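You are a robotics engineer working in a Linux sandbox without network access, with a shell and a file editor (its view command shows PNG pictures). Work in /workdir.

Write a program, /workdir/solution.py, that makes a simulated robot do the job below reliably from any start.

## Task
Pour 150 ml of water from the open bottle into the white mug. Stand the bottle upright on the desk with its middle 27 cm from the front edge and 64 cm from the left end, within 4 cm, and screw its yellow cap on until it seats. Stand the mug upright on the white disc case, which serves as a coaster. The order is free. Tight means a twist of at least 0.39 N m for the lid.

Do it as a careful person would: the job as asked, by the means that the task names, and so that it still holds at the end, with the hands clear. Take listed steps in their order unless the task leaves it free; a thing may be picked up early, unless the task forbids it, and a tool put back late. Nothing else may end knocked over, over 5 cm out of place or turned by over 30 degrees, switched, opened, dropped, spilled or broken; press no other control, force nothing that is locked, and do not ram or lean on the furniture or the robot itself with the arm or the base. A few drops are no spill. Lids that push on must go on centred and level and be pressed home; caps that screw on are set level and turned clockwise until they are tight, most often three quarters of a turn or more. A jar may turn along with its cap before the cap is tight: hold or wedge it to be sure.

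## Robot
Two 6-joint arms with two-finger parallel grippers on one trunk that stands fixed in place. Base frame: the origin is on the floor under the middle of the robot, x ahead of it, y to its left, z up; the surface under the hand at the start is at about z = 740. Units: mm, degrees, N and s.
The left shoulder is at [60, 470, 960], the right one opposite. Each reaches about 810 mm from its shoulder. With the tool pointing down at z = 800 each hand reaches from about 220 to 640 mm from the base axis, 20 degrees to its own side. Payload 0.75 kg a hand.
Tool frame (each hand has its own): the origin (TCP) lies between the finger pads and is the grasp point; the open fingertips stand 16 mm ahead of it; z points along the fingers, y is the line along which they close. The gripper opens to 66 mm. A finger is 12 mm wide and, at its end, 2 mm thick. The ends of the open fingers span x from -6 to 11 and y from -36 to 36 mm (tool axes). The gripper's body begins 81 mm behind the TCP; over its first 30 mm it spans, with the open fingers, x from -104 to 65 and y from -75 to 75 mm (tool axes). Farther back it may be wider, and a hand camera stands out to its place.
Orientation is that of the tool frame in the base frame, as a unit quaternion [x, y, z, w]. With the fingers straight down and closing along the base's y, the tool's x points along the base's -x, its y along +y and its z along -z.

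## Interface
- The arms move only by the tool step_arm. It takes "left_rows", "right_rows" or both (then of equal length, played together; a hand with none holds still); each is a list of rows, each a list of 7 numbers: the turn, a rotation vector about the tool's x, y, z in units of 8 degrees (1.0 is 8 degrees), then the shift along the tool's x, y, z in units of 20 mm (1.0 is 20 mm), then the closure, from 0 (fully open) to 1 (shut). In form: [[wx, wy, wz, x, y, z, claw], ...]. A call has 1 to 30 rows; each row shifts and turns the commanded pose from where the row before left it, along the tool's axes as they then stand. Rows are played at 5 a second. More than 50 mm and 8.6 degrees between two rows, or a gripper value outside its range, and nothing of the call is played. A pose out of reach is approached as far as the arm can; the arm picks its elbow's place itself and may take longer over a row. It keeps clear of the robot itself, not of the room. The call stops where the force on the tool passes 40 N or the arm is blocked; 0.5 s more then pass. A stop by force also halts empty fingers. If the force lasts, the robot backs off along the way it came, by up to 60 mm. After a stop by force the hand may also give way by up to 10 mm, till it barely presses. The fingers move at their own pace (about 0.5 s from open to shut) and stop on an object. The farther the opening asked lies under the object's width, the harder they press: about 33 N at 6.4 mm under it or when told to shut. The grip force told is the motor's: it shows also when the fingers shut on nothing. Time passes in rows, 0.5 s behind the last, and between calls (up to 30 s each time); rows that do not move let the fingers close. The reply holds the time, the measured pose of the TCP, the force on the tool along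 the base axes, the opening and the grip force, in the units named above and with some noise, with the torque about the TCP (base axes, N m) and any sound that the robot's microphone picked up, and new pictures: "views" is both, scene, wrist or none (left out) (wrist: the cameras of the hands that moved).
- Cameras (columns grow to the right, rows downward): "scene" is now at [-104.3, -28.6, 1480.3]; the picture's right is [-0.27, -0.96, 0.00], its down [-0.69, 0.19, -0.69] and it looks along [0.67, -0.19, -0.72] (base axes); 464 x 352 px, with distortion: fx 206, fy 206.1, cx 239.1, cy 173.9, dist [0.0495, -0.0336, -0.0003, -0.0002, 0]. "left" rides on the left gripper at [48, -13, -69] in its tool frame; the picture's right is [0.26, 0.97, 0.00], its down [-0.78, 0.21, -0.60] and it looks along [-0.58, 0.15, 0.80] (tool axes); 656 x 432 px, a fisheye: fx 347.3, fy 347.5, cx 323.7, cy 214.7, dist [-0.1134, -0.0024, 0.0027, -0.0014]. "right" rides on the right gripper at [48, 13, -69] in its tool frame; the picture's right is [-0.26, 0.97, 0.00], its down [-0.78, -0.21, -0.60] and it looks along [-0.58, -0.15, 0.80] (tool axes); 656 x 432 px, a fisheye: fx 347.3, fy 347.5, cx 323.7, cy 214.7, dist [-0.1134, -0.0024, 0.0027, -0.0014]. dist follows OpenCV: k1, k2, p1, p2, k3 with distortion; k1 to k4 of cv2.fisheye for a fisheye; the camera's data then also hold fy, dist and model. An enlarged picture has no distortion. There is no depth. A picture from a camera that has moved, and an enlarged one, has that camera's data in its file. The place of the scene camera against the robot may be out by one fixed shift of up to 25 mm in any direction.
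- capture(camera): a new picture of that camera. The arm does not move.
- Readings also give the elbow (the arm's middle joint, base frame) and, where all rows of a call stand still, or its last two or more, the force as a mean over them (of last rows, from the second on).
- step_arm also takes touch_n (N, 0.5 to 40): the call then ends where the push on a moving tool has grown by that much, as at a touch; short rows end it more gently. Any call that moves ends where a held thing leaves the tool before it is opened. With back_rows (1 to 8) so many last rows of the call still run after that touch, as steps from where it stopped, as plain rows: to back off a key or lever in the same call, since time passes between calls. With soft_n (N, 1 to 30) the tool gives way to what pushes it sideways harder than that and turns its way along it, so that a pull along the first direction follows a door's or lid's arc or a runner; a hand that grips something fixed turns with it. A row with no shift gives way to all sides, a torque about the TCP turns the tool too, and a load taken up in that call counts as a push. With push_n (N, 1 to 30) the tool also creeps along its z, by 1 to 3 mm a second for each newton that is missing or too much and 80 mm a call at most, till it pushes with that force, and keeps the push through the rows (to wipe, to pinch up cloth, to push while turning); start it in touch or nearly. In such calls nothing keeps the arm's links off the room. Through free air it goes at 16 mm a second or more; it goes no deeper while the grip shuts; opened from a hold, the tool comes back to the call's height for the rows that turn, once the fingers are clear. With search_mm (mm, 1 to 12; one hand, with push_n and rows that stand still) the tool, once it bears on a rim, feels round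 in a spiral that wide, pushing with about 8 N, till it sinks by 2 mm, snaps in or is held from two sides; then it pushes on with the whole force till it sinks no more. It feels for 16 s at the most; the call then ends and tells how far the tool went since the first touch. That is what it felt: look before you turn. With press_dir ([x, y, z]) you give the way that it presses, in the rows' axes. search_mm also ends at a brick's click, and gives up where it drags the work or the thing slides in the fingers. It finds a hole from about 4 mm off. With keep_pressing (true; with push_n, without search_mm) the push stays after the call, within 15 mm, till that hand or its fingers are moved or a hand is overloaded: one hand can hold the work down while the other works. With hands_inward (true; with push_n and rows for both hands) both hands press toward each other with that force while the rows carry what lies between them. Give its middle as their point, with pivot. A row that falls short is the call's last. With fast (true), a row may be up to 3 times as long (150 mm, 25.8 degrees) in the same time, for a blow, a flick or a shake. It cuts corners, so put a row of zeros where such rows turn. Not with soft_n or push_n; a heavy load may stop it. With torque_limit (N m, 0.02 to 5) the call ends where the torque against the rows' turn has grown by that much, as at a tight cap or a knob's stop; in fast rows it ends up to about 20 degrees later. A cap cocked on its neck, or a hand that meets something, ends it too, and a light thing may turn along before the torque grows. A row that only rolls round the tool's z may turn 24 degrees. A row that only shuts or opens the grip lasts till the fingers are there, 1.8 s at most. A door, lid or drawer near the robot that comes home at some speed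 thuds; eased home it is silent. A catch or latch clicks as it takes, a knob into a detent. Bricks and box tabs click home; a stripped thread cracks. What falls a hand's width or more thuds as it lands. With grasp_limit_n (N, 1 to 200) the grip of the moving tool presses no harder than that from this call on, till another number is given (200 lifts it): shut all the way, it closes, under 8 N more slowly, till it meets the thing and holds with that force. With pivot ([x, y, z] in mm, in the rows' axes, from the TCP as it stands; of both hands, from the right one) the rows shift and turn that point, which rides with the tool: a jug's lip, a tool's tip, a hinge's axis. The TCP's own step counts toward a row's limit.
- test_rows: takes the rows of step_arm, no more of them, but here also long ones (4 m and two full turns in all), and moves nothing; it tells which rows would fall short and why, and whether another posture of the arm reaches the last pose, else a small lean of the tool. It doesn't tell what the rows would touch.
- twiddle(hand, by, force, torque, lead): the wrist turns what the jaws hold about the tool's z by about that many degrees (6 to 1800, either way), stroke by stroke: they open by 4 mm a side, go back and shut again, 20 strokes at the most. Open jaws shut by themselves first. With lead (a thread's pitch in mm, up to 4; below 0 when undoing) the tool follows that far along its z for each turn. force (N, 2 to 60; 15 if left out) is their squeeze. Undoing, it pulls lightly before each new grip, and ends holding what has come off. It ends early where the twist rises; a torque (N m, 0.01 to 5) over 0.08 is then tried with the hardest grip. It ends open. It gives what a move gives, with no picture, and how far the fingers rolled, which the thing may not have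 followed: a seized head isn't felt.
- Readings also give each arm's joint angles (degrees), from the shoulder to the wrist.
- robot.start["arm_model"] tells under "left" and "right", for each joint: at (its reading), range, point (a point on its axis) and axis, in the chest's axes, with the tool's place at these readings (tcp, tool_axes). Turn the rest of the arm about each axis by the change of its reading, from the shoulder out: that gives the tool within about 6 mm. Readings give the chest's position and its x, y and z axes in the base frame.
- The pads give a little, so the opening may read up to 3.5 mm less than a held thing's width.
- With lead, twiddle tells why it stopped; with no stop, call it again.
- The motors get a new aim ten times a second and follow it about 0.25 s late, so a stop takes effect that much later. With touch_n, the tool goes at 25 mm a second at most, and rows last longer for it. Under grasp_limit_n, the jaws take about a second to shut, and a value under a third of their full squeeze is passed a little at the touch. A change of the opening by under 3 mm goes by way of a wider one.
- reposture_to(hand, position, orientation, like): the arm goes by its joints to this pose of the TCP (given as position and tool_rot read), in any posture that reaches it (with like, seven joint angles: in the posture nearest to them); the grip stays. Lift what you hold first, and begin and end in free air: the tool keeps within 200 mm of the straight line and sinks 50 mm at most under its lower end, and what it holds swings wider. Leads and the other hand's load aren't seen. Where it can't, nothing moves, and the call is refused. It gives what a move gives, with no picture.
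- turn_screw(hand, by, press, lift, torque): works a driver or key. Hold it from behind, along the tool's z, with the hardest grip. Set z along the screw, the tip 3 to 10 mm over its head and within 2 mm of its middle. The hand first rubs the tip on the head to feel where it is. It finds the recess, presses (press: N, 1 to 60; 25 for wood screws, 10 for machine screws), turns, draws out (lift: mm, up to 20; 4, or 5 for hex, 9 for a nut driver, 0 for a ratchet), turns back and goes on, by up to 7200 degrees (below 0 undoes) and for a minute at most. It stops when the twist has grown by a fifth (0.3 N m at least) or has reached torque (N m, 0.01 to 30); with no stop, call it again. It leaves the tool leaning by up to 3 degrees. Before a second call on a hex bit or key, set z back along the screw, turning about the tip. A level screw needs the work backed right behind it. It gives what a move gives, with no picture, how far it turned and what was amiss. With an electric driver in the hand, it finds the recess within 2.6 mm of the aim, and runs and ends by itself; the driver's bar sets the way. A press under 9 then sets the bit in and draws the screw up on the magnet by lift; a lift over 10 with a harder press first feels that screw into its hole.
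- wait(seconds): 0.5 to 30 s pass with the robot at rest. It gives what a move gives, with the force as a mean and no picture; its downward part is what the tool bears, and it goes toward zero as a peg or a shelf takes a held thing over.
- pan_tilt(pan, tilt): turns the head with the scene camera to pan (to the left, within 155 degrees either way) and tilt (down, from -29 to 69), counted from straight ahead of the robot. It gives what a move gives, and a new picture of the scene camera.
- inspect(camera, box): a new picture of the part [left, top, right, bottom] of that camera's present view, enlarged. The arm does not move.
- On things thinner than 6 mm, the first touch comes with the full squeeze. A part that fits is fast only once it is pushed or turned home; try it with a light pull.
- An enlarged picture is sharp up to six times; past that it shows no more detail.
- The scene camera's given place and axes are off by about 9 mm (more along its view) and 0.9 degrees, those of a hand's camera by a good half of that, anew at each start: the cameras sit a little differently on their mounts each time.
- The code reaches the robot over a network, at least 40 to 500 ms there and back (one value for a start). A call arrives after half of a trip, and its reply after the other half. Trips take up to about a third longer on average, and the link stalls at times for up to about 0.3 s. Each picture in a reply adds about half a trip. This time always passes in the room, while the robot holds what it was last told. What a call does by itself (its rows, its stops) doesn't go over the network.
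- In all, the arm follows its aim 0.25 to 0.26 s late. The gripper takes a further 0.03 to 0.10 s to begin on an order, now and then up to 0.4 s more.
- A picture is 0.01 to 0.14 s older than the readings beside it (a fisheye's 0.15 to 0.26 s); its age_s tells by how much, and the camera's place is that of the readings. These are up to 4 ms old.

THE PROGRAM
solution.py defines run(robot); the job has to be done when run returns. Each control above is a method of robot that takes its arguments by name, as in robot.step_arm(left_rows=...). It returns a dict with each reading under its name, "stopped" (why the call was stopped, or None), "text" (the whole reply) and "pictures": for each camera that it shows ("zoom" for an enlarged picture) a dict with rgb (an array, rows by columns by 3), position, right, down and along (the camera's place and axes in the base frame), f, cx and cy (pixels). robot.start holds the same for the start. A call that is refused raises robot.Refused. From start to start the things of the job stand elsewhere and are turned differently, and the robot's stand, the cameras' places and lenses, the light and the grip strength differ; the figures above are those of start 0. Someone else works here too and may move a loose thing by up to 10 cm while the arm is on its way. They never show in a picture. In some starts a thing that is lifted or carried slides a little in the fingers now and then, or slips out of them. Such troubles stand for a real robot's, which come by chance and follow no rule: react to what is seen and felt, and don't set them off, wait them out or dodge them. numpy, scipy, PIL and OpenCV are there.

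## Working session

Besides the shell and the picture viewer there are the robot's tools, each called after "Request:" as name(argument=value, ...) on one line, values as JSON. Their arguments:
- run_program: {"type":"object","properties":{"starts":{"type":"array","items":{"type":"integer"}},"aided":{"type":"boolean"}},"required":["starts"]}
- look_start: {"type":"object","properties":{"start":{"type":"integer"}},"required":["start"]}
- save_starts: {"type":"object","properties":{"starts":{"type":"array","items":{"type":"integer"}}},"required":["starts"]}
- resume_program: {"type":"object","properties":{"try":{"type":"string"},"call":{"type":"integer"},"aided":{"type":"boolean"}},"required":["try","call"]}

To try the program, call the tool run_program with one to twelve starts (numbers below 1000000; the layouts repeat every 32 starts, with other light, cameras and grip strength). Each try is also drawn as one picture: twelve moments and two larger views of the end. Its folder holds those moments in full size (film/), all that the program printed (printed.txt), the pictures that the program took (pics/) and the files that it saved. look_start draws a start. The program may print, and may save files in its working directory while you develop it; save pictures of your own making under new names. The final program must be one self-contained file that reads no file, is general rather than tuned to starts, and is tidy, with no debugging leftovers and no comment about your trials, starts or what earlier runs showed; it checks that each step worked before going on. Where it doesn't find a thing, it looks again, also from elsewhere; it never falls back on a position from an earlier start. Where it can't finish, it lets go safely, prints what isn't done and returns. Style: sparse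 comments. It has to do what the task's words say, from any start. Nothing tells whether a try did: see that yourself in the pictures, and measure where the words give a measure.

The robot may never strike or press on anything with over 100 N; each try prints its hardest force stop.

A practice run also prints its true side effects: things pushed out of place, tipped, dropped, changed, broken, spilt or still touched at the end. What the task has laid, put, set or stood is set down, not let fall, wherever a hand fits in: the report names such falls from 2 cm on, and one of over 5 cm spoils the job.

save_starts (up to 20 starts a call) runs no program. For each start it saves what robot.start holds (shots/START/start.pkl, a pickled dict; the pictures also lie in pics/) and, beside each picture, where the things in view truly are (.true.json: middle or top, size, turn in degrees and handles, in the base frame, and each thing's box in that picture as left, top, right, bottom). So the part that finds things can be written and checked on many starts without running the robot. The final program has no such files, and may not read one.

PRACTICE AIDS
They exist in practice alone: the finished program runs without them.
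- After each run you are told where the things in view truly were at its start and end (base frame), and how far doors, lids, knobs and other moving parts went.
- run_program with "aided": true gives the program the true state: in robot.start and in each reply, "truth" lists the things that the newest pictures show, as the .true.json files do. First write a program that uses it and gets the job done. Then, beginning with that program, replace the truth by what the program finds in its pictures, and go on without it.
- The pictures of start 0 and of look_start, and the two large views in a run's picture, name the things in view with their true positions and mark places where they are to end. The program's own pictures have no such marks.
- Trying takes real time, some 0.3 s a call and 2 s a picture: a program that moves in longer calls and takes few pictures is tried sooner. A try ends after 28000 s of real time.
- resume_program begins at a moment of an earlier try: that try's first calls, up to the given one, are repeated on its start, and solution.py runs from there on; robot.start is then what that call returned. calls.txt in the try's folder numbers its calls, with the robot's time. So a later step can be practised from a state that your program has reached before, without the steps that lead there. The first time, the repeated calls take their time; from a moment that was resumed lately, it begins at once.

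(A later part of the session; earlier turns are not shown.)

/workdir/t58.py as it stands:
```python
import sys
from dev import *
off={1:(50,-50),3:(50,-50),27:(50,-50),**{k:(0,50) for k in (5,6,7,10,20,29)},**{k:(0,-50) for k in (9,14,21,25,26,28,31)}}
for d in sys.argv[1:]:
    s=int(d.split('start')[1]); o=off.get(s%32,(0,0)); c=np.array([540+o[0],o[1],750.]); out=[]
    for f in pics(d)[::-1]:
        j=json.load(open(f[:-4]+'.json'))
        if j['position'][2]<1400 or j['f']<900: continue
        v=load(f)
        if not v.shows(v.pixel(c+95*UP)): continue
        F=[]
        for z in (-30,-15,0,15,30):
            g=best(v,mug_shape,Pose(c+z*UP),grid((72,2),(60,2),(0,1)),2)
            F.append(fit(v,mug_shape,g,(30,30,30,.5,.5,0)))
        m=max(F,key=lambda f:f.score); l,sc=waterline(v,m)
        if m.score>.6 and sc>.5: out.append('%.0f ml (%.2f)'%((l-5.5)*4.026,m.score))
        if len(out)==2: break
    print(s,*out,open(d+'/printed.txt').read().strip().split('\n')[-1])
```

View /workdir/runs/062_start347/film.png

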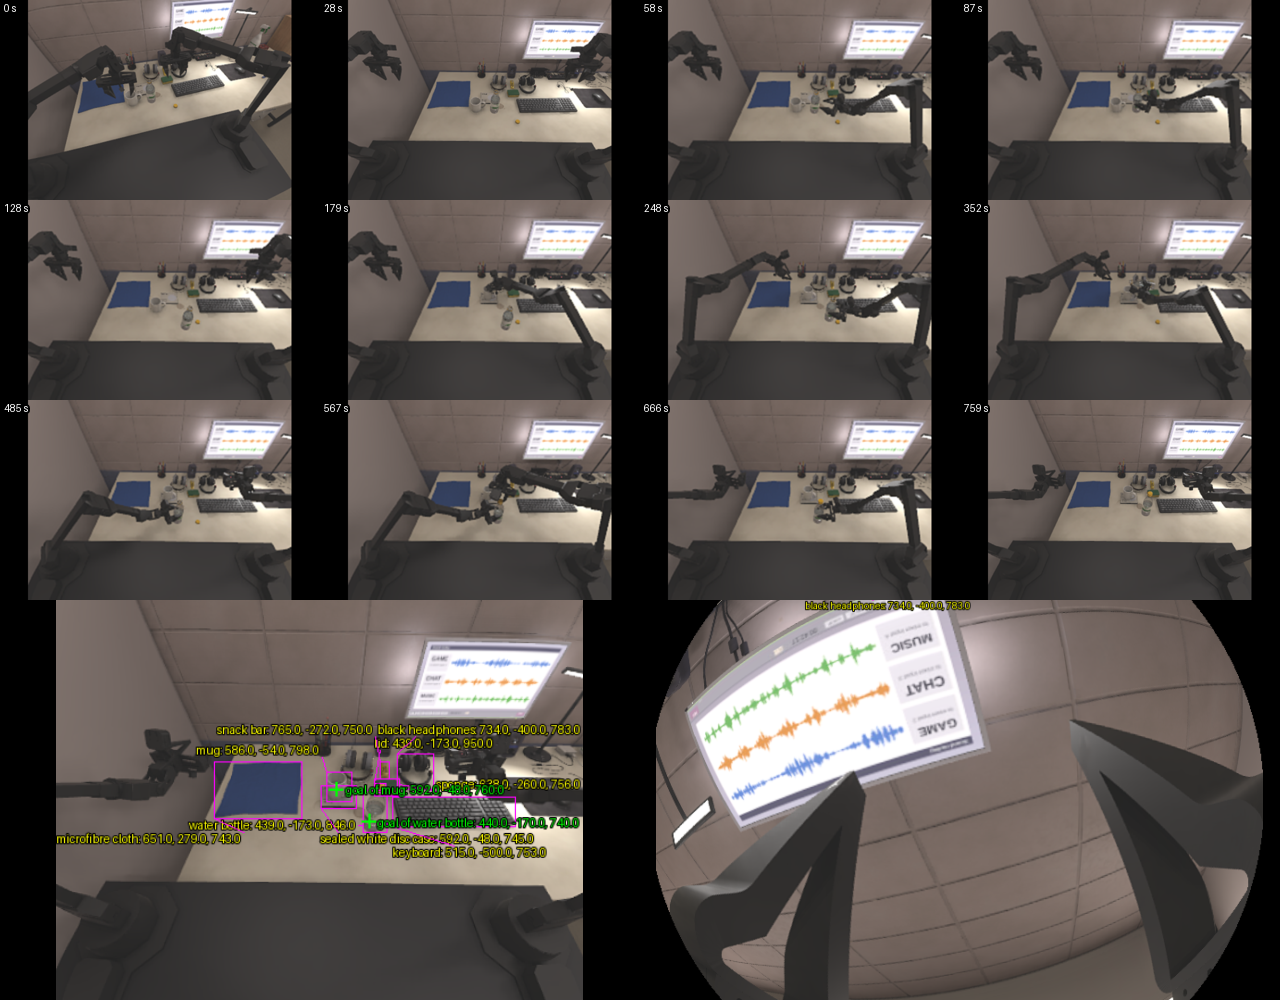

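Request:
run_program(starts=[307,308,309,310,311,313,314,316,317,318,319,320])

```text
start 307: the program ran to its end; ended at 770 s after 401 calls; force stops 0; side effects: none; picture: runs/063_start307/film.png
truly, at the start (base frame, mm): water bottle middle [387.0, -59.0, 846.0], turned -74.0 degrees; mug middle [378.0, 87.0, 787.0], turned 142.0 degrees; left desk end top [465.0, -105.0, 740.0], turned -90.0 degrees; sealed white disc case middle [540.0, 0.0, 745.0], turned -90.0 degrees; lid middle [310.0, -200.0, 746.0], turned -90.0 degrees
truly, at the end (base frame, mm): water bottle middle [391.0, -123.0, 846.0], turned -87.0 degrees; mug middle [529.0, -11.0, 798.0], turned -169.0 degrees; left desk end top [465.0, -105.0, 740.0], turned -90.0 degrees; sealed white disc case middle [542.0, -2.0, 745.0], turned -90.0 degrees; microfibre cloth middle [601.0, 329.0, 743.0], its own corners [[424.0, 487.0, 743.0], [445.0, 164.0, 744.0], [767.0, 178.0, 743.0], [747.0, 500.0, 745.0]], 100% lying open; keyboard middle [465.0, -450.0, 753.0], turned -88.0 degrees; lid middle [391.0, -123.0, 950.0], turned 39.0 degrees
truly, parts that move: monitor turns from 0 (shut) to -8 (open) degrees: 0 at the start, 0 to 0 on the way, 0 at the end; first amplifier level knob turns from 0 (shut) to 270 (open) degrees: 25 at the start, 25 to 25 on the way, 25 at the end
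pour: the bottle has slid in the fingers
Done, with about 156 ml in the mug.

start 308: the program ran to its end; ended at 589 s after 318 calls; force stops 0; side effects: none; picture: runs/063_start308/film.png
truly, at the start (base frame, mm): water bottle middle [453.0, -99.0, 846.0], turned -79.0 degrees; mug middle [386.0, 131.0, 787.0], turned 151.0 degrees; left desk end top [465.0, -55.0, 740.0], turned -90.0 degrees; sealed white disc case middle [540.0, 50.0, 745.0], turned -90.0 degrees; lid middle [310.0, -150.0, 746.0], turned -90.0 degrees
truly, at the end (base frame, mm): water bottle middle [401.0, -83.0, 846.0], turned -34.0 degrees; mug middle [531.0, 57.0, 798.0], turned 150.0 degrees; left desk end top [465.0, -55.0, 740.0], turned -90.0 degrees; sealed white disc case middle [542.0, 48.0, 745.0], turned -90.0 degrees; microfibre cloth middle [601.0, 379.0, 743.0], its own corners [[424.0, 537.0, 743.0], [445.0, 214.0, 744.0], [768.0, 228.0, 743.0], [747.0, 550.0, 745.0]], 100% lying open; keyboard middle [465.0, -400.0, 753.0], turned -88.0 degrees; lid middle [401.0, -83.0, 950.0], turned 46.0 degrees
truly, parts that move: monitor turns from 0 (shut) to -8 (open) degrees: 0 at the start, 0 to 0 on the way, 0 at the end; first amplifier level knob turns from 0 (shut) to 270 (open) degrees: 25 at the start, 25 to 25 on the way, 25 at the end; second amplifier level knob turns from 0 (shut) to 270 (open) degrees: 50 at the start, 50 to 50 on the way, 50 at the end
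Done, with about 144 ml in the mug.

start 309: the program ran to its end; ended at 572 s after 363 calls; force stops 0; side effects: none; picture: runs/063_start309/film.png
truly, at the start (base frame, mm): water bottle middle [387.0, -80.0, 846.0], turned -120.0 degrees; mug middle [368.0, 20.0, 787.0], turned 179.0 degrees; left desk end top [465.0, -155.0, 740.0], turned -90.0 degrees; sealed white disc case middle [540.0, -50.0, 745.0], turned -90.0 degrees; lid middle [310.0, -250.0, 746.0], turned -90.0 degrees
truly, at the end (base frame, mm): water bottle middle [399.0, -175.0, 846.0], turned -127.0 degrees; mug middle [528.0, -58.0, 798.0], turned -161.0 degrees; left desk end top [465.0, -155.0, 740.0], turned -90.0 degrees; sealed white disc case middle [542.0, -49.0, 745.0], turned -90.0 degrees; lid middle [399.0, -175.0, 950.0], turned 45.0 degrees; microfibre cloth middle [601.0, 279.0, 743.0], its own corners [[424.0, 437.0, 743.0], [445.0, 114.0, 744.0], [767.0, 128.0, 743.0], [747.0, 450.0, 745.0]], 100% lying open; keyboard middle [465.0, -500.0, 753.0], turned -88.0 degrees; sponge middle [588.0, -260.0, 756.0]; black headphones middle [684.0, -400.0, 783.0], turned -90.0 degrees
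truly, parts that move: monitor turns from 0 (shut) to -8 (open) degrees: 0 at the start, 0 to 0 on the way, 0 at the end
pour: the bottle has slid in the fingers
Done, with about 145 ml in the mug.

start 310: the program ran to its end; ended at 560 s after 313 calls; force stops 0; side effects: none; picture: runs/063_start310/film.png
truly, at the start (base frame, mm): water bottle middle [447.0, -133.0, 846.0], turned 79.0 degrees; mug middle [403.0, 20.0, 787.0], turned 116.0 degrees; left desk end top [465.0, -105.0, 740.0], turned -90.0 degrees; sealed white disc case middle [540.0, 0.0, 745.0], turned -90.0 degrees; lid middle [310.0, -200.0, 746.0], turned -90.0 degrees; keyboard middle [465.0, -450.0, 753.0], turned -88.0 degrees; sponge middle [588.0, -210.0, 756.0]
truly, at the end (base frame, mm): water bottle middle [393.0, -138.0, 846.0], turned 88.0 degrees; mug middle [526.0, -1.0, 798.0], turned 152.0 degrees; left desk end top [465.0, -105.0, 740.0], turned -90.0 degrees; sealed white disc case middle [541.0, -2.0, 745.0], turned -90.0 degrees; microfibre cloth middle [601.0, 329.0, 743.0], its own corners [[424.0, 487.0, 743.0], [445.0, 164.0, 744.0], [767.0, 178.0, 743.0], [747.0, 500.0, 745.0]], 100% lying open; keyboard middle [465.0, -450.0, 753.0], turned -88.0 degrees; lid middle [393.0, -138.0, 950.0], turned 36.0 degrees
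truly, parts that move: monitor turns from 0 (shut) to -8 (open) degrees: 0 at the start, 0 to 0 on the way, 0 at the end
Done, with about 145 ml in the mug.

start 311: the program ran to its end; ended at 501 s after 317 calls; force stops 0; side effects: none; picture: runs/063_start311/film.png
truly, at the start (base frame, mm): water bottle middle [490.0, -133.0, 846.0], turned 83.0 degrees; mug middle [389.0, 89.0, 787.0], turned -159.0 degrees; left desk end top [465.0, -105.0, 740.0], turned -90.0 degrees; sealed white disc case middle [540.0, 0.0, 745.0], turned -90.0 degrees; lid middle [310.0, -200.0, 746.0], turned -90.0 degrees
truly, at the end (base frame, mm): water bottle middle [392.0, -119.0, 846.0], turned 110.0 degrees; mug middle [540.0, -13.0, 798.0], turned -82.0 degrees; left desk end top [465.0, -105.0, 740.0], turned -90.0 degrees; sealed white disc case middle [542.0, -2.0, 745.0], turned -90.0 degrees; microfibre cloth middle [601.0, 329.0, 743.0], its own corners [[424.0, 487.0, 743.0], [445.0, 164.0, 744.0], [767.0, 178.0, 743.0], [747.0, 500.0, 745.0]], 100% lying open; keyboard middle [465.0, -450.0, 753.0], turned -88.0 degrees; lid middle [392.0, -119.0, 950.0], turned 44.0 degrees
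truly, parts that move: monitor turns from 0 (shut) to -8 (open) degrees: 0 at the start, 0 to 0 on the way, 0 at the end
Done, with about 147 ml in the mug.

start 313: the program ran to its end; ended at 540 s after 320 calls; force stops 0; side effects: none; picture: runs/063_start313/film.png
truly, at the start (base frame, mm): water bottle middle [458.0, -183.0, 846.0], turned 52.0 degrees; mug middle [394.0, 13.0, 787.0], turned -31.0 degrees; left desk end top [465.0, -155.0, 740.0], turned -90.0 degrees; sealed white disc case middle [540.0, -50.0, 745.0], turned -90.0 degrees; lid middle [310.0, -250.0, 746.0], turned -90.0 degrees; keyboard middle [465.0, -500.0, 753.0], turned -88.0 degrees; sponge middle [588.0, -260.0, 756.0]; black headphones middle [684.0, -400.0, 783.0], turned -90.0 degrees
truly, at the end (base frame, mm): water bottle middle [389.0, -175.0, 846.0], turned 66.0 degrees; mug middle [534.0, -72.0, 798.0], turned -83.0 degrees; left desk end top [465.0, -155.0, 740.0], turned -90.0 degrees; sealed white disc case middle [542.0, -50.0, 745.0], turned -90.0 degrees; microfibre cloth middle [601.0, 279.0, 743.0], its own corners [[424.0, 437.0, 743.0], [445.0, 114.0, 744.0], [767.0, 128.0, 743.0], [747.0, 450.0, 745.0]], 100% lying open; lid middle [389.0, -175.0, 950.0], turned 35.0 degrees; keyboard middle [465.0, -500.0, 753.0], turned -88.0 degrees; sponge middle [588.0, -260.0, 756.0]; black headphones middle [684.0, -400.0, 783.0], turned -90.0 degrees
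truly, parts that move: monitor turns from 0 (shut) to -8 (open) degrees: 0 at the start, 0 to 0 on the way, 0 at the end
Done, with about 151 ml in the mug.

start 314: the program ran to its end; ended at 489 s after 323 calls; force stops 0; side effects: none; picture: runs/063_start314/film.png
truly, at the start (base frame, mm): water bottle middle [451.0, -182.0, 846.0], turned 133.0 degrees; mug middle [396.0, 5.0, 787.0], turned 6.0 degrees; left desk end top [465.0, -155.0, 740.0], turned -90.0 degrees; sealed white disc case middle [540.0, -50.0, 745.0], turned -90.0 degrees; lid middle [310.0, -250.0, 746.0], turned -90.0 degrees
truly, at the end (base frame, mm): water bottle middle [392.0, -162.0, 846.0], turned 158.0 degrees; mug middle [558.0, -38.0, 798.0], turned 40.0 degrees; left desk end top [465.0, -155.0, 740.0], turned -90.0 degrees; sealed white disc case middle [539.0, -52.0, 745.0], turned -90.0 degrees; lid middle [392.0, -162.0, 950.0], turned 49.0 degrees; keyboard middle [465.0, -500.0, 753.0], turned -88.0 degrees; microfibre cloth middle [601.0, 279.0, 743.0], its own corners [[424.0, 437.0, 743.0], [445.0, 114.0, 744.0], [767.0, 128.0, 743.0], [747.0, 450.0, 745.0]], 100% lying open; sponge middle [588.0, -260.0, 756.0]; black headphones middle [684.0, -400.0, 783.0], turned -90.0 degrees
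truly, parts that move: monitor turns from 0 (shut) to -8 (open) degrees: 0 at the start, 0 to 0 on the way, 0 at the end
Done, with about 150 ml in the mug.

start 316: the program ran to its end; ended at 672 s after 364 calls; force stops 0; side effects: none; picture: runs/063_start316/film.png
truly, at the start (base frame, mm): water bottle middle [427.0, -123.0, 846.0], turned -95.0 degrees; mug middle [376.0, 15.0, 787.0], turned -163.0 degrees; left desk end top [465.0, -155.0, 740.0], turned -90.0 degrees; sealed white disc case middle [540.0, -50.0, 745.0], turned -90.0 degrees; lid middle [310.0, -250.0, 746.0], turned -90.0 degrees; keyboard middle [465.0, -500.0, 753.0], turned -88.0 degrees; sponge middle [588.0, -260.0, 756.0]
truly, at the end (base frame, mm): water bottle middle [389.0, -176.0, 846.0], turned -95.0 degrees; mug middle [525.0, -47.0, 798.0], turned -160.0 degrees; left desk end top [465.0, -155.0, 740.0], turned -90.0 degrees; sealed white disc case middle [542.0, -49.0, 745.0], turned -90.0 degrees; lid middle [389.0, -176.0, 950.0], turned 54.0 degrees; microfibre cloth middle [601.0, 279.0, 743.0], its own corners [[424.0, 437.0, 743.0], [445.0, 114.0, 744.0], [767.0, 128.0, 743.0], [747.0, 450.0, 745.0]], 100% lying open; keyboard middle [465.0, -500.0, 753.0], turned -88.0 degrees; sponge middle [588.0, -260.0, 756.0]; black headphones middle [684.0, -400.0, 783.0], turned -90.0 degrees
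truly, parts that move: monitor turns from 0 (shut) to -8 (open) degrees: 0 at the start, 0 to 0 on the way, 0 at the end
Done, with about 151 ml in the mug.

start 317: the program ran to its end; ended at 533 s after 331 calls; force stops 0; side effects: none; picture: runs/063_start317/film.png
truly, at the start (base frame, mm): water bottle middle [497.0, -93.0, 846.0], turned 21.0 degrees; mug middle [391.0, 80.0, 787.0], turned -66.0 degrees; left desk end top [465.0, -55.0, 740.0], turned -90.0 degrees; sealed white disc case middle [540.0, 50.0, 745.0], turned -90.0 degrees; lid middle [310.0, -150.0, 746.0], turned -90.0 degrees; sponge middle [588.0, -160.0, 756.0]; keyboard middle [465.0, -400.0, 753.0], turned -88.0 degrees
truly, at the end (base frame, mm): water bottle middle [391.0, -71.0, 846.0], turned 139.0 degrees; mug middle [553.0, 34.0, 798.0], turned -76.0 degrees; left desk end top [465.0, -55.0, 740.0], turned -90.0 degrees; sealed white disc case middle [542.0, 49.0, 745.0], turned -90.0 degrees; microfibre cloth middle [601.0, 379.0, 743.0], its own corners [[424.0, 537.0, 743.0], [445.0, 214.0, 744.0], [767.0, 228.0, 743.0], [747.0, 550.0, 745.0]], 100% lying open; keyboard middle [465.0, -400.0, 753.0], turned -88.0 degrees; lid middle [391.0, -71.0, 950.0], turned 74.0 degrees
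truly, parts that move: monitor turns from 0 (shut) to -8 (open) degrees: 0 at the start, 0 to 0 on the way, 0 at the end
Done, with about 146 ml in the mug.

start 318: the program ran to its end; ended at 826 s after 463 calls; force stops 0; side effects: none; picture: runs/063_start318/film.png
truly, at the start (base frame, mm): water bottle middle [419.0, -46.0, 846.0], turned 26.0 degrees; mug middle [398.0, 85.0, 787.0], turned -77.0 degrees; left desk end top [465.0, -105.0, 740.0], turned -90.0 degrees; sealed white disc case middle [540.0, 0.0, 745.0], turned -90.0 degrees; lid middle [310.0, -200.0, 746.0], turned -90.0 degrees; sponge middle [588.0, -210.0, 756.0]; keyboard middle [465.0, -450.0, 753.0], turned -88.0 degrees
truly, at the end (base frame, mm): water bottle middle [385.0, -125.0, 846.0], turned -69.0 degrees; mug middle [543.0, -16.0, 798.0], turned -93.0 degrees; left desk end top [465.0, -105.0, 740.0], turned -90.0 degrees; sealed white disc case middle [539.0, 2.0, 745.0], turned -90.0 degrees; microfibre cloth middle [601.0, 329.0, 743.0], its own corners [[424.0, 487.0, 743.0], [445.0, 164.0, 744.0], [767.0, 178.0, 743.0], [747.0, 500.0, 745.0]], 100% lying open; keyboard middle [465.0, -450.0, 753.0], turned -88.0 degrees; lid middle [385.0, -125.0, 950.0], turned 73.0 degrees
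truly, parts that move: monitor turns from 0 (shut) to -8 (open) degrees: 0 at the start, 0 to 0 on the way, 0 at the end; first amplifier level knob turns from 0 (shut) to 270 (open) degrees: 25 at the start, 25 to 25 on the way, 25 at the end; second amplifier level knob turns from 0 (shut) to 270 (open) degrees: 50 at the start, 50 to 50 on the way, 50 at the end
seat_mug: the mug has slid in the fingers
pour: the bottle has slid in the fingers
pour: the bottle has slid in the fingers
Done, with about 142 ml in the mug.

start 319: the program ran to its end; ended at 617 s after 370 calls; force stops 0; side effects: none; picture: runs/063_start319/film.png
truly, at the start (base frame, mm): water bottle middle [404.0, -95.0, 846.0], turned 90.0 degrees; mug middle [363.0, 9.0, 787.0], turned -154.0 degrees; left desk end top [465.0, -155.0, 740.0], turned -90.0 degrees; sealed white disc case middle [540.0, -50.0, 745.0], turned -90.0 degrees; lid middle [310.0, -250.0, 746.0], turned -90.0 degrees
truly, at the end (base frame, mm): water bottle middle [384.0, -167.0, 846.0], turned 83.0 degrees; mug middle [525.0, -51.0, 798.0], turned -161.0 degrees; left desk end top [465.0, -155.0, 740.0], turned -90.0 degrees; sealed white disc case middle [543.0, -48.0, 745.0], turned -90.0 degrees; lid middle [384.0, -167.0, 950.0], turned 46.0 degrees; microfibre cloth middle [601.0, 279.0, 743.0], its own corners [[424.0, 437.0, 743.0], [445.0, 114.0, 744.0], [767.0, 128.0, 743.0], [747.0, 450.0, 745.0]], 100% lying open; keyboard middle [465.0, -500.0, 753.0], turned -88.0 degrees; sponge middle [588.0, -260.0, 756.0]; black headphones middle [684.0, -400.0, 783.0], turned -90.0 degrees
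truly, parts that move: monitor turns from 0 (shut) to -8 (open) degrees: 0 at the start, 0 to 0 on the way, 0 at the end
Done, with about 148 ml in the mug.

start 320: the program ran to its end; ended at 508 s after 311 calls; force stops 0; side effects: none; picture: runs/063_start320/film.png
truly, at the start (base frame, mm): water bottle middle [433.0, -159.0, 846.0], turned 131.0 degrees; mug middle [398.0, 68.0, 787.0], turned 169.0 degrees; left desk end top [465.0, -105.0, 740.0], turned -90.0 degrees; sealed white disc case middle [540.0, 0.0, 745.0], turned -90.0 degrees; lid middle [310.0, -200.0, 746.0], turned -90.0 degrees; keyboard middle [465.0, -450.0, 753.0], turned -88.0 degrees; sponge middle [588.0, -210.0, 756.0]
truly, at the end (base frame, mm): water bottle middle [391.0, -122.0, 846.0], turned 147.0 degrees; mug middle [535.0, 4.0, 798.0], turned 147.0 degrees; left desk end top [465.0, -105.0, 740.0], turned -90.0 degrees; sealed white disc case middle [542.0, -1.0, 745.0], turned -90.0 degrees; microfibre cloth middle [601.0, 329.0, 743.0], its own corners [[424.0, 487.0, 743.0], [445.0, 164.0, 744.0], [767.0, 178.0, 743.0], [747.0, 500.0, 745.0]], 100% lying open; keyboard middle [465.0, -450.0, 753.0], turned -88.0 degrees; lid middle [391.0, -122.0, 950.0], turned 41.0 degrees
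truly, parts that move: monitor turns from 0 (shut) to -8 (open) degrees: 0 at the start, 0 to 0 on the way, 0 at the end
Done, with about 148 ml in the mug.
```

```bash
cd /workdir; timeout 200 python3 t58.py runs/063_start* 2>&1 | tail -12
```

```text
307 156 ml (0.88) 159 ml (0.82) Done, with about 156 ml in the mug.
308 144 ml (0.86) 140 ml (0.97) Done, with about 144 ml in the mug.
309 147 ml (0.80) 146 ml (0.80) Done, with about 145 ml in the mug.
310 147 ml (0.93) 148 ml (0.90) Done, with about 145 ml in the mug.
311 146 ml (0.88) 146 ml (0.88) Done, with about 147 ml in the mug.
313 149 ml (0.86) 146 ml (0.83) Done, with about 151 ml in the mug.
314 151 ml (0.89) 151 ml (0.96) Done, with about 150 ml in the mug.
316 151 ml (0.88) 151 ml (0.89) Done, with about 151 ml in the mug.
317 145 ml (0.91) 145 ml (0.91) Done, with about 146 ml in the mug.
318 142 ml (0.88) 142 ml (0.80) Done, with about 142 ml in the mug.
319 148 ml (0.89) 146 ml (0.75) Done, with about 148 ml in the mug.
320 147 ml (0.86) 148 ml (0.97) Done, with about 148 ml in the mug.
```

Request:
run_program(starts=[322,324,325,326,327,328,329,330,331,353,355,411])

```text
start 322: the program ran to its end; ended at 529 s after 316 calls; force stops 0; side effects: none; picture: runs/064_start322/film.png
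truly, at the start (base frame, mm): water bottle middle [468.0, -143.0, 846.0], turned 125.0 degrees; mug middle [366.0, 63.0, 787.0], turned 162.0 degrees; left desk end top [465.0, -105.0, 740.0], turned -90.0 degrees; sealed white disc case middle [540.0, 0.0, 745.0], turned -90.0 degrees; lid middle [310.0, -200.0, 746.0], turned -90.0 degrees; sponge middle [588.0, -210.0, 756.0]
truly, at the end (base frame, mm): water bottle middle [392.0, -123.0, 846.0], turned 145.0 degrees; mug middle [531.0, -2.0, 798.0], turned 151.0 degrees; left desk end top [465.0, -105.0, 740.0], turned -90.0 degrees; sealed white disc case middle [542.0, -2.0, 745.0], turned -90.0 degrees; microfibre cloth middle [601.0, 329.0, 743.0], its own corners [[424.0, 487.0, 743.0], [445.0, 164.0, 744.0], [767.0, 178.0, 743.0], [747.0, 500.0, 745.0]], 100% lying open; keyboard middle [465.0, -450.0, 753.0], turned -88.0 degrees; lid middle [392.0, -123.0, 950.0], turned 45.0 degrees
truly, parts that move: monitor turns from 0 (shut) to -8 (open) degrees: 0 at the start, 0 to 0 on the way, 0 at the end
Done, with about 153 ml in the mug.

start 324: the program ran to its end; ended at 575 s after 376 calls; force stops 0; side effects: none; picture: runs/064_start324/film.png
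truly, at the start (base frame, mm): water bottle middle [391.0, -63.0, 846.0], turned 32.0 degrees; mug middle [376.0, 63.0, 787.0], turned -109.0 degrees; sealed white disc case middle [540.0, 0.0, 745.0], turned -90.0 degrees; lid middle [310.0, -200.0, 746.0], turned -90.0 degrees; sponge middle [588.0, -210.0, 756.0]; keyboard middle [465.0, -450.0, 753.0], turned -88.0 degrees
truly, at the end (base frame, mm): water bottle middle [390.0, -128.0, 846.0], turned 22.0 degrees; mug middle [545.0, -9.0, 798.0], turned -112.0 degrees; left desk end top [465.0, -105.0, 740.0], turned -90.0 degrees; sealed white disc case middle [537.0, 3.0, 745.0], turned -90.0 degrees; microfibre cloth middle [601.0, 329.0, 743.0], its own corners [[424.0, 487.0, 743.0], [445.0, 164.0, 744.0], [767.0, 178.0, 743.0], [747.0, 500.0, 745.0]], 100% lying open; keyboard middle [465.0, -450.0, 753.0], turned -88.0 degrees; lid middle [390.0, -128.0, 950.0], turned 41.0 degrees
truly, parts that move: monitor turns from 0 (shut) to -8 (open) degrees: 0 at the start, 0 to 0 on the way, 0 at the end; first amplifier level knob turns from 0 (shut) to 270 (open) degrees: 25 at the start, 25 to 25 on the way, 25 at the end
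Done, with about 146 ml in the mug.

start 325: the program ran to its end; ended at 614 s after 371 calls; force stops 0; side effects: none; picture: runs/064_start325/film.png
truly, at the start (base frame, mm): water bottle middle [408.0, -1.0, 846.0], turned 90.0 degrees; mug middle [375.0, 134.0, 787.0], turned -85.0 degrees; left desk end top [465.0, -55.0, 740.0], turned -90.0 degrees; sealed white disc case middle [540.0, 50.0, 745.0], turned -90.0 degrees; lid middle [310.0, -150.0, 746.0], turned -90.0 degrees; sponge middle [588.0, -160.0, 756.0]; keyboard middle [465.0, -400.0, 753.0], turned -88.0 degrees
truly, at the end (base frame, mm): water bottle middle [401.0, -91.0, 846.0], turned 128.0 degrees; mug middle [546.0, 34.0, 798.0], turned -82.0 degrees; left desk end top [465.0, -55.0, 740.0], turned -90.0 degrees; sealed white disc case middle [541.0, 49.0, 745.0], turned -90.0 degrees; microfibre cloth middle [601.0, 379.0, 743.0], its own corners [[424.0, 537.0, 743.0], [445.0, 214.0, 744.0], [767.0, 228.0, 743.0], [747.0, 550.0, 745.0]], 100% lying open; keyboard middle [465.0, -400.0, 753.0], turned -88.0 degrees; lid middle [401.0, -91.0, 950.0], turned 61.0 degrees
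truly, parts that move: monitor turns from 0 (shut) to -8 (open) degrees: 0 at the start, 0 to 0 on the way, 0 at the end; first amplifier level knob turns from 0 (shut) to 270 (open) degrees: 25 at the start, 25 to 25 on the way, 25 at the end
Done, with about 150 ml in the mug.

start 326: the program ran to its end; ended at 582 s after 361 calls; force stops 0; side effects: none; picture: runs/064_start326/film.png
truly, at the start (base frame, mm): water bottle middle [394.0, 19.0, 846.0], turned 153.0 degrees; mug middle [394.0, 136.0, 787.0], turned 95.0 degrees; left desk end top [465.0, -55.0, 740.0], turned -90.0 degrees; sealed white disc case middle [540.0, 50.0, 745.0], turned -90.0 degrees; lid middle [310.0, -150.0, 746.0], turned -90.0 degrees; sponge middle [588.0, -160.0, 756.0]; keyboard middle [465.0, -400.0, 753.0], turned -88.0 degrees
truly, at the end (base frame, mm): water bottle middle [397.0, -82.0, 846.0], turned 154.0 degrees; mug middle [532.0, 56.0, 798.0], turned 128.0 degrees; left desk end top [465.0, -55.0, 740.0], turned -90.0 degrees; sealed white disc case middle [542.0, 48.0, 745.0], turned -90.0 degrees; microfibre cloth middle [601.0, 379.0, 743.0], its own corners [[424.0, 537.0, 743.0], [445.0, 214.0, 744.0], [767.0, 228.0, 743.0], [747.0, 550.0, 745.0]], 100% lying open; keyboard middle [465.0, -400.0, 753.0], turned -88.0 degrees; lid middle [397.0, -82.0, 950.0], turned 62.0 degrees
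truly, parts that move: monitor turns from 0 (shut) to -8 (open) degrees: 0 at the start, 0 to 0 on the way, 0 at the end
Done, with about 144 ml in the mug.

start 327: the program ran to its end; ended at 590 s after 388 calls; force stops 0; side effects: none; picture: runs/064_start327/film.png
truly, at the start (base frame, mm): water bottle middle [454.0, -103.0, 846.0], turned -57.0 degrees; mug middle [388.0, 96.0, 787.0], turned 177.0 degrees; left desk end top [465.0, -55.0, 740.0], turned -90.0 degrees; sealed white disc case middle [540.0, 50.0, 745.0], turned -90.0 degrees; lid middle [310.0, -150.0, 746.0], turned -90.0 degrees; keyboard middle [465.0, -400.0, 753.0], turned -88.0 degrees; sponge middle [588.0, -160.0, 756.0]
truly, at the end (base frame, mm): water bottle middle [399.0, -87.0, 846.0], turned 33.0 degrees; mug middle [528.0, 54.0, 798.0], turned 167.0 degrees; left desk end top [465.0, -55.0, 740.0], turned -90.0 degrees; sealed white disc case middle [542.0, 48.0, 745.0], turned -90.0 degrees; microfibre cloth middle [601.0, 379.0, 743.0], its own corners [[424.0, 537.0, 743.0], [445.0, 214.0, 744.0], [768.0, 228.0, 743.0], [747.0, 550.0, 745.0]], 100% lying open; keyboard middle [465.0, -400.0, 753.0], turned -88.0 degrees; lid middle [399.0, -87.0, 950.0], turned 73.0 degrees
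truly, parts that move: monitor turns from 0 (shut) to -8 (open) degrees: 0 at the start, 0 to 0 on the way, 0 at the end
Done, with about 149 ml in the mug.

start 328: the program ran to its end; ended at 529 s after 343 calls; force stops 0; side effects: none; picture: runs/064_start328/film.png
truly, at the start (base frame, mm): water bottle middle [403.0, -174.0, 846.0], turned -179.0 degrees; mug middle [399.0, 60.0, 787.0], turned -108.0 degrees; left desk end top [465.0, -105.0, 740.0], turned -90.0 degrees; sealed white disc case middle [540.0, 0.0, 745.0], turned -90.0 degrees; lid middle [310.0, -200.0, 746.0], turned -90.0 degrees; keyboard middle [465.0, -450.0, 753.0], turned -88.0 degrees; sponge middle [588.0, -210.0, 756.0]
truly, at the end (base frame, mm): water bottle middle [398.0, -135.0, 846.0], turned 179.0 degrees; mug middle [543.0, -17.0, 798.0], turned -119.0 degrees; left desk end top [465.0, -105.0, 740.0], turned -90.0 degrees; sealed white disc case middle [540.0, 0.0, 745.0], turned -90.0 degrees; microfibre cloth middle [601.0, 329.0, 743.0], its own corners [[424.0, 487.0, 743.0], [445.0, 164.0, 744.0], [767.0, 178.0, 743.0], [747.0, 500.0, 745.0]], 100% lying open; keyboard middle [465.0, -450.0, 753.0], turned -88.0 degrees; lid middle [398.0, -135.0, 950.0], turned 24.0 degrees
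truly, parts that move: monitor turns from 0 (shut) to -8 (open) degrees: 0 at the start, 0 to 0 on the way, 0 at the end
Done, with about 145 ml in the mug.

start 329: the program ran to its end; ended at 572 s after 367 calls; force stops 0; side effects: none; picture: runs/064_start329/film.png
truly, at the start (base frame, mm): water bottle middle [389.0, -94.0, 846.0], turned 139.0 degrees; mug middle [392.0, 33.0, 787.0], turned 180.0 degrees; left desk end top [465.0, -155.0, 740.0], turned -90.0 degrees; sealed white disc case middle [540.0, -50.0, 745.0], turned -90.0 degrees; lid middle [310.0, -250.0, 746.0], turned -90.0 degrees
truly, at the end (base frame, mm): water bottle middle [398.0, -176.0, 846.0], turned 133.0 degrees; mug middle [517.0, -37.0, 798.0], turned 176.0 degrees; left desk end top [465.0, -155.0, 740.0], turned -90.0 degrees; sealed white disc case middle [541.0, -50.0, 745.0], turned -90.0 degrees; lid middle [398.0, -176.0, 950.0], turned 34.0 degrees; microfibre cloth middle [601.0, 279.0, 743.0], its own corners [[424.0, 437.0, 743.0], [445.0, 114.0, 744.0], [767.0, 128.0, 743.0], [747.0, 450.0, 745.0]], 100% lying open; keyboard middle [465.0, -500.0, 753.0], turned -88.0 degrees; sponge middle [588.0, -260.0, 756.0]; black headphones middle [684.0, -400.0, 783.0], turned -90.0 degrees
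truly, parts that move: monitor turns from 0 (shut) to -8 (open) degrees: 0 at the start, 0 to 0 on the way, 0 at the end
Done, with about 147 ml in the mug.

start 330: the program ran to its end; ended at 665 s after 440 calls; force stops 0; side effects: none; picture: runs/064_start330/film.png
truly, at the start (base frame, mm): water bottle middle [404.0, 18.0, 846.0], turned 87.0 degrees; mug middle [399.0, 146.0, 787.0], turned -82.0 degrees; left desk end top [465.0, -55.0, 740.0], turned -90.0 degrees; sealed white disc case middle [540.0, 50.0, 745.0], turned -90.0 degrees; lid middle [310.0, -150.0, 746.0], turned -90.0 degrees; sponge middle [588.0, -160.0, 756.0]
truly, at the end (base frame, mm): water bottle middle [386.0, -64.0, 846.0], turned 146.0 degrees; mug middle [557.0, 35.0, 798.0], turned -59.0 degrees; left desk end top [465.0, -55.0, 740.0], turned -90.0 degrees; sealed white disc case middle [541.0, 48.0, 745.0], turned -90.0 degrees; microfibre cloth middle [601.0, 379.0, 743.0], its own corners [[424.0, 537.0, 743.0], [445.0, 214.0, 744.0], [768.0, 228.0, 743.0], [747.0, 550.0, 745.0]], 100% lying open; keyboard middle [465.0, -400.0, 753.0], turned -88.0 degrees; lid middle [387.0, -64.0, 950.0], turned 85.0 degrees
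truly, parts that move: monitor turns from 0 (shut) to -8 (open) degrees: 0 at the start, 0 to 0 on the way, 0 at the end
seat_mug: the bottle has slid in the fingers
pour: the bottle has slid in the fingers
close_bottle: the left hand lacks room
Done, with about 153 ml in the mug.

start 331: the program ran to its end; ended at 469 s after 294 calls; force stops 0; side effects: none; picture: runs/064_start331/film.png
truly, at the start (base frame, mm): water bottle middle [450.0, -131.0, 846.0], turned 49.0 degrees; mug middle [373.0, 52.0, 787.0], turned -142.0 degrees; left desk end top [465.0, -105.0, 740.0], turned -90.0 degrees; sealed white disc case middle [540.0, 0.0, 745.0], turned -90.0 degrees; lid middle [310.0, -200.0, 746.0], turned -90.0 degrees; sponge middle [588.0, -210.0, 756.0]; keyboard middle [465.0, -450.0, 753.0], turned -88.0 degrees
truly, at the end (base frame, mm): water bottle middle [386.0, -123.0, 846.0], turned 64.0 degrees; mug middle [555.0, -7.0, 798.0], turned -84.0 degrees; left desk end top [465.0, -105.0, 740.0], turned -90.0 degrees; sealed white disc case middle [538.0, 2.0, 745.0], turned -90.0 degrees; microfibre cloth middle [601.0, 329.0, 743.0], its own corners [[424.0, 487.0, 743.0], [445.0, 164.0, 744.0], [767.0, 178.0, 743.0], [747.0, 500.0, 745.0]], 100% lying open; keyboard middle [465.0, -450.0, 753.0], turned -88.0 degrees; lid middle [386.0, -123.0, 950.0], turned 39.0 degrees
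truly, parts that move: monitor turns from 0 (shut) to -8 (open) degrees: 0 at the start, 0 to 0 on the way, 0 at the end
Done, with about 146 ml in the mug.

start 353: the program ran to its end; ended at 641 s after 364 calls; force stops 0; side effects: none; picture: runs/064_start353/film.png
truly, at the start (base frame, mm): water bottle middle [455.0, -94.0, 846.0], turned -3.0 degrees; mug middle [452.0, 26.0, 787.0], turned 88.0 degrees; left desk end top [515.0, -155.0, 740.0], turned -90.0 degrees; sealed white disc case middle [590.0, -50.0, 745.0], turned -90.0 degrees; lid middle [360.0, -250.0, 746.0], turned -90.0 degrees
truly, at the end (base frame, mm): water bottle middle [440.0, -168.0, 846.0], turned -43.0 degrees; mug middle [601.0, -32.0, 798.0], turned 83.0 degrees; left desk end top [515.0, -155.0, 740.0], turned -90.0 degrees; sealed white disc case middle [589.0, -53.0, 745.0], turned -90.0 degrees; lid middle [440.0, -168.0, 950.0], turned 33.0 degrees; microfibre cloth middle [651.0, 279.0, 743.0], its own corners [[474.0, 437.0, 743.0], [495.0, 114.0, 744.0], [817.0, 128.0, 743.0], [797.0, 450.0, 745.0]], 100% lying open; keyboard middle [515.0, -500.0, 753.0], turned -88.0 degrees
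Done, with about 146 ml in the mug.

start 355: the program ran to its end; ended at 1364 s after 843 calls; force stops 1, the hardest at 40 N; side effects: none; picture: runs/064_start355/film.png
truly, at the start (base frame, mm): water bottle middle [548.0, -182.0, 846.0], turned 15.0 degrees; mug middle [444.0, 21.0, 787.0], turned 166.0 degrees; left desk end top [515.0, -155.0, 740.0], turned -90.0 degrees; sealed white disc case middle [590.0, -50.0, 745.0], turned -90.0 degrees; lid middle [360.0, -250.0, 746.0], turned -90.0 degrees; sponge middle [638.0, -260.0, 756.0]; keyboard middle [515.0, -500.0, 753.0], turned -88.0 degrees
truly, at the end (base frame, mm): water bottle middle [441.0, -173.0, 846.0], turned -63.0 degrees; mug middle [592.0, -60.0, 798.0], turned -139.0 degrees; left desk end top [515.0, -155.0, 740.0], turned -90.0 degrees; sealed white disc case middle [596.0, -56.0, 745.0], turned -88.0 degrees; lid middle [441.0, -173.0, 950.0], turned 31.0 degrees; microfibre cloth middle [651.0, 279.0, 743.0], its own corners [[474.0, 437.0, 743.0], [495.0, 114.0, 744.0], [817.0, 128.0, 743.0], [797.0, 450.0, 745.0]], 100% lying open; keyboard middle [515.0, -500.0, 753.0], turned -88.0 degrees
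seat_mug: the left hand has no way to the mug
seat_mug: the right hand's camera lost sight of the mug
seat_mug: the mug has slid in the fingers
seat_mug: the mug has slid in the fingers
seat_mug: the mug has slid in the fingers
seat_mug: the mug has slid in the fingers
seat_mug: the mug has slid in the fingers
pour: the bottle has slid in the fingers
pour: the bottle has slid in the fingers
Done, with about 155 ml in the mug.

start 411: the program ran to its end; ended at 778 s after 521 calls; force stops 3, the hardest at 40 N; side effects: none; picture: runs/064_start411/film.png
truly, at the start (base frame, mm): water bottle middle [461.0, -87.0, 846.0], turned -56.0 degrees; mug middle [475.0, 37.0, 787.0], turned -90.0 degrees; left desk end top [515.0, -155.0, 740.0], turned -90.0 degrees; sealed white disc case middle [590.0, -50.0, 745.0], turned -90.0 degrees; lid middle [360.0, -250.0, 746.0], turned -90.0 degrees; sponge middle [638.0, -260.0, 756.0]; keyboard middle [515.0, -500.0, 753.0], turned -88.0 degrees
truly, at the end (base frame, mm): water bottle middle [448.0, -179.0, 846.0], turned -117.0 degrees; mug middle [616.0, -61.0, 798.0], turned -33.0 degrees; left desk end top [515.0, -155.0, 740.0], turned -90.0 degrees; sealed white disc case middle [591.0, -51.0, 745.0], turned -90.0 degrees; lid middle [448.0, -179.0, 950.0], turned 33.0 degrees; microfibre cloth middle [651.0, 279.0, 743.0], its own corners [[474.0, 437.0, 743.0], [495.0, 114.0, 744.0], [817.0, 128.0, 743.0], [797.0, 450.0, 745.0]], 100% lying open; keyboard middle [515.0, -500.0, 753.0], turned -88.0 degrees
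seat_mug: the mug has slid in the fingers
seat_mug: the right arm stopped: stopped in row 3 (right hand): the force on the tool passed its limit at 40 N (the readings are from after the stop); the commanded pose is now the measured one
pour: the bottle has slid in the fingers
Done, with about 157 ml in the mug.
```

```bash
cd /workdir && cmp solution.py old/solution_062.py && echo same && wc -l solution.py && python3 -m py_compile solution.py && echo compiles && grep -nE "open\(|np\.save|imwrite|pickle|truth|\.load\(|import " solution.py; grep -n "#" solution.py | head -60; ls runs | tail -15
```

```text
same
1382 solution.py
compiles
5:from collections import namedtuple
6:from itertools import product
8:import cv2
9:import numpy as np
10:from scipy.spatial.transform import Rotation as Rot
625:    def open(self, opening=None):
681:            self.open()
943:        arm.open(66)
1061:        arm.open(44)
1115:        arm.open(66)
1218:        arm.open(48)
1311:            arm.open()
173:# An outline is an array of rows: point, direction, inward side, and the channel that is stronger inside.
352:# least, sure: scores of a fit; posts: upright cylinders (x, top, radius) that the hands keep clear of
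488:# balls (x, y, z, radius) that enclose the open hand, in tool axes
588:            # Far out, the joints' friction alone can read as a force that stops the arm.
730:RISE = 9.0  # mm of level for each further degree of tilt, at the most
731:TIGHT, SEAT = 0.39, 7.0  # N m, and how far the cap sinks before its thread takes
821:    # Places are kept as the scene camera sees them; arm.bias carries them over to an arm.
914:        # The robot's stand hides the front edge, except far to the right.
951:        # The label fills the open jaws, so they go round the taper and slide down from there.
1046:        # Where no one hand reaches both places well, the mug changes hands in front of the case.
1081:            # After a slide the mug goes down where it hangs, except over the case's edge, on which it would lean.
1141:        # From the mug's right the arm has the shortest reach, and the hand leaves the view into the mug free.
1159:        # The level shows only while nothing flows, so the water goes in by doses, each at a steeper tilt.
1172:            # Following a bottle that has slid far would bring the hand onto the mug's handle.
1205:        # A fingertip that bears on the desk sticks there, so the hand then takes hold a little higher.
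1238:        # The held cap hides much of the hand's view, so the neck is looked for first.
1251:        # One camera tells the place least well along the tool's x, so the tries differ that way.
063_start318
063_start319
063_start320
064_start322
064_start324
064_start325
064_start326
064_start327
064_start328
064_start329
064_start330
064_start331
064_start353
064_start355
064_start411
```

```bash
cd /workdir && timeout 500 python3 t58.py runs/064_start* 2>&1 | tail -40
```

```text
322 155 ml (0.89) 152 ml (1.01) Done, with about 153 ml in the mug.
324 146 ml (0.86) 149 ml (0.84) Done, with about 146 ml in the mug.
325 150 ml (0.85) 150 ml (0.84) Done, with about 150 ml in the mug.
326 145 ml (0.88) 145 ml (0.95) Done, with about 144 ml in the mug.
327 150 ml (0.86) 149 ml (0.86) Done, with about 149 ml in the mug.
328 145 ml (0.91) 146 ml (0.90) Done, with about 145 ml in the mug.
329 147 ml (0.90) 147 ml (0.91) Done, with about 147 ml in the mug.
330 154 ml (0.94) 153 ml (0.97) Done, with about 153 ml in the mug.
331 145 ml (0.90) 145 ml (0.89) Done, with about 146 ml in the mug.
353 146 ml (0.91) 149 ml (0.94) Done, with about 146 ml in the mug.
355 155 ml (0.89) 155 ml (0.91) Done, with about 155 ml in the mug.
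411 158 ml (0.90) 158 ml (0.90) Done, with about 157 ml in the mug.
```

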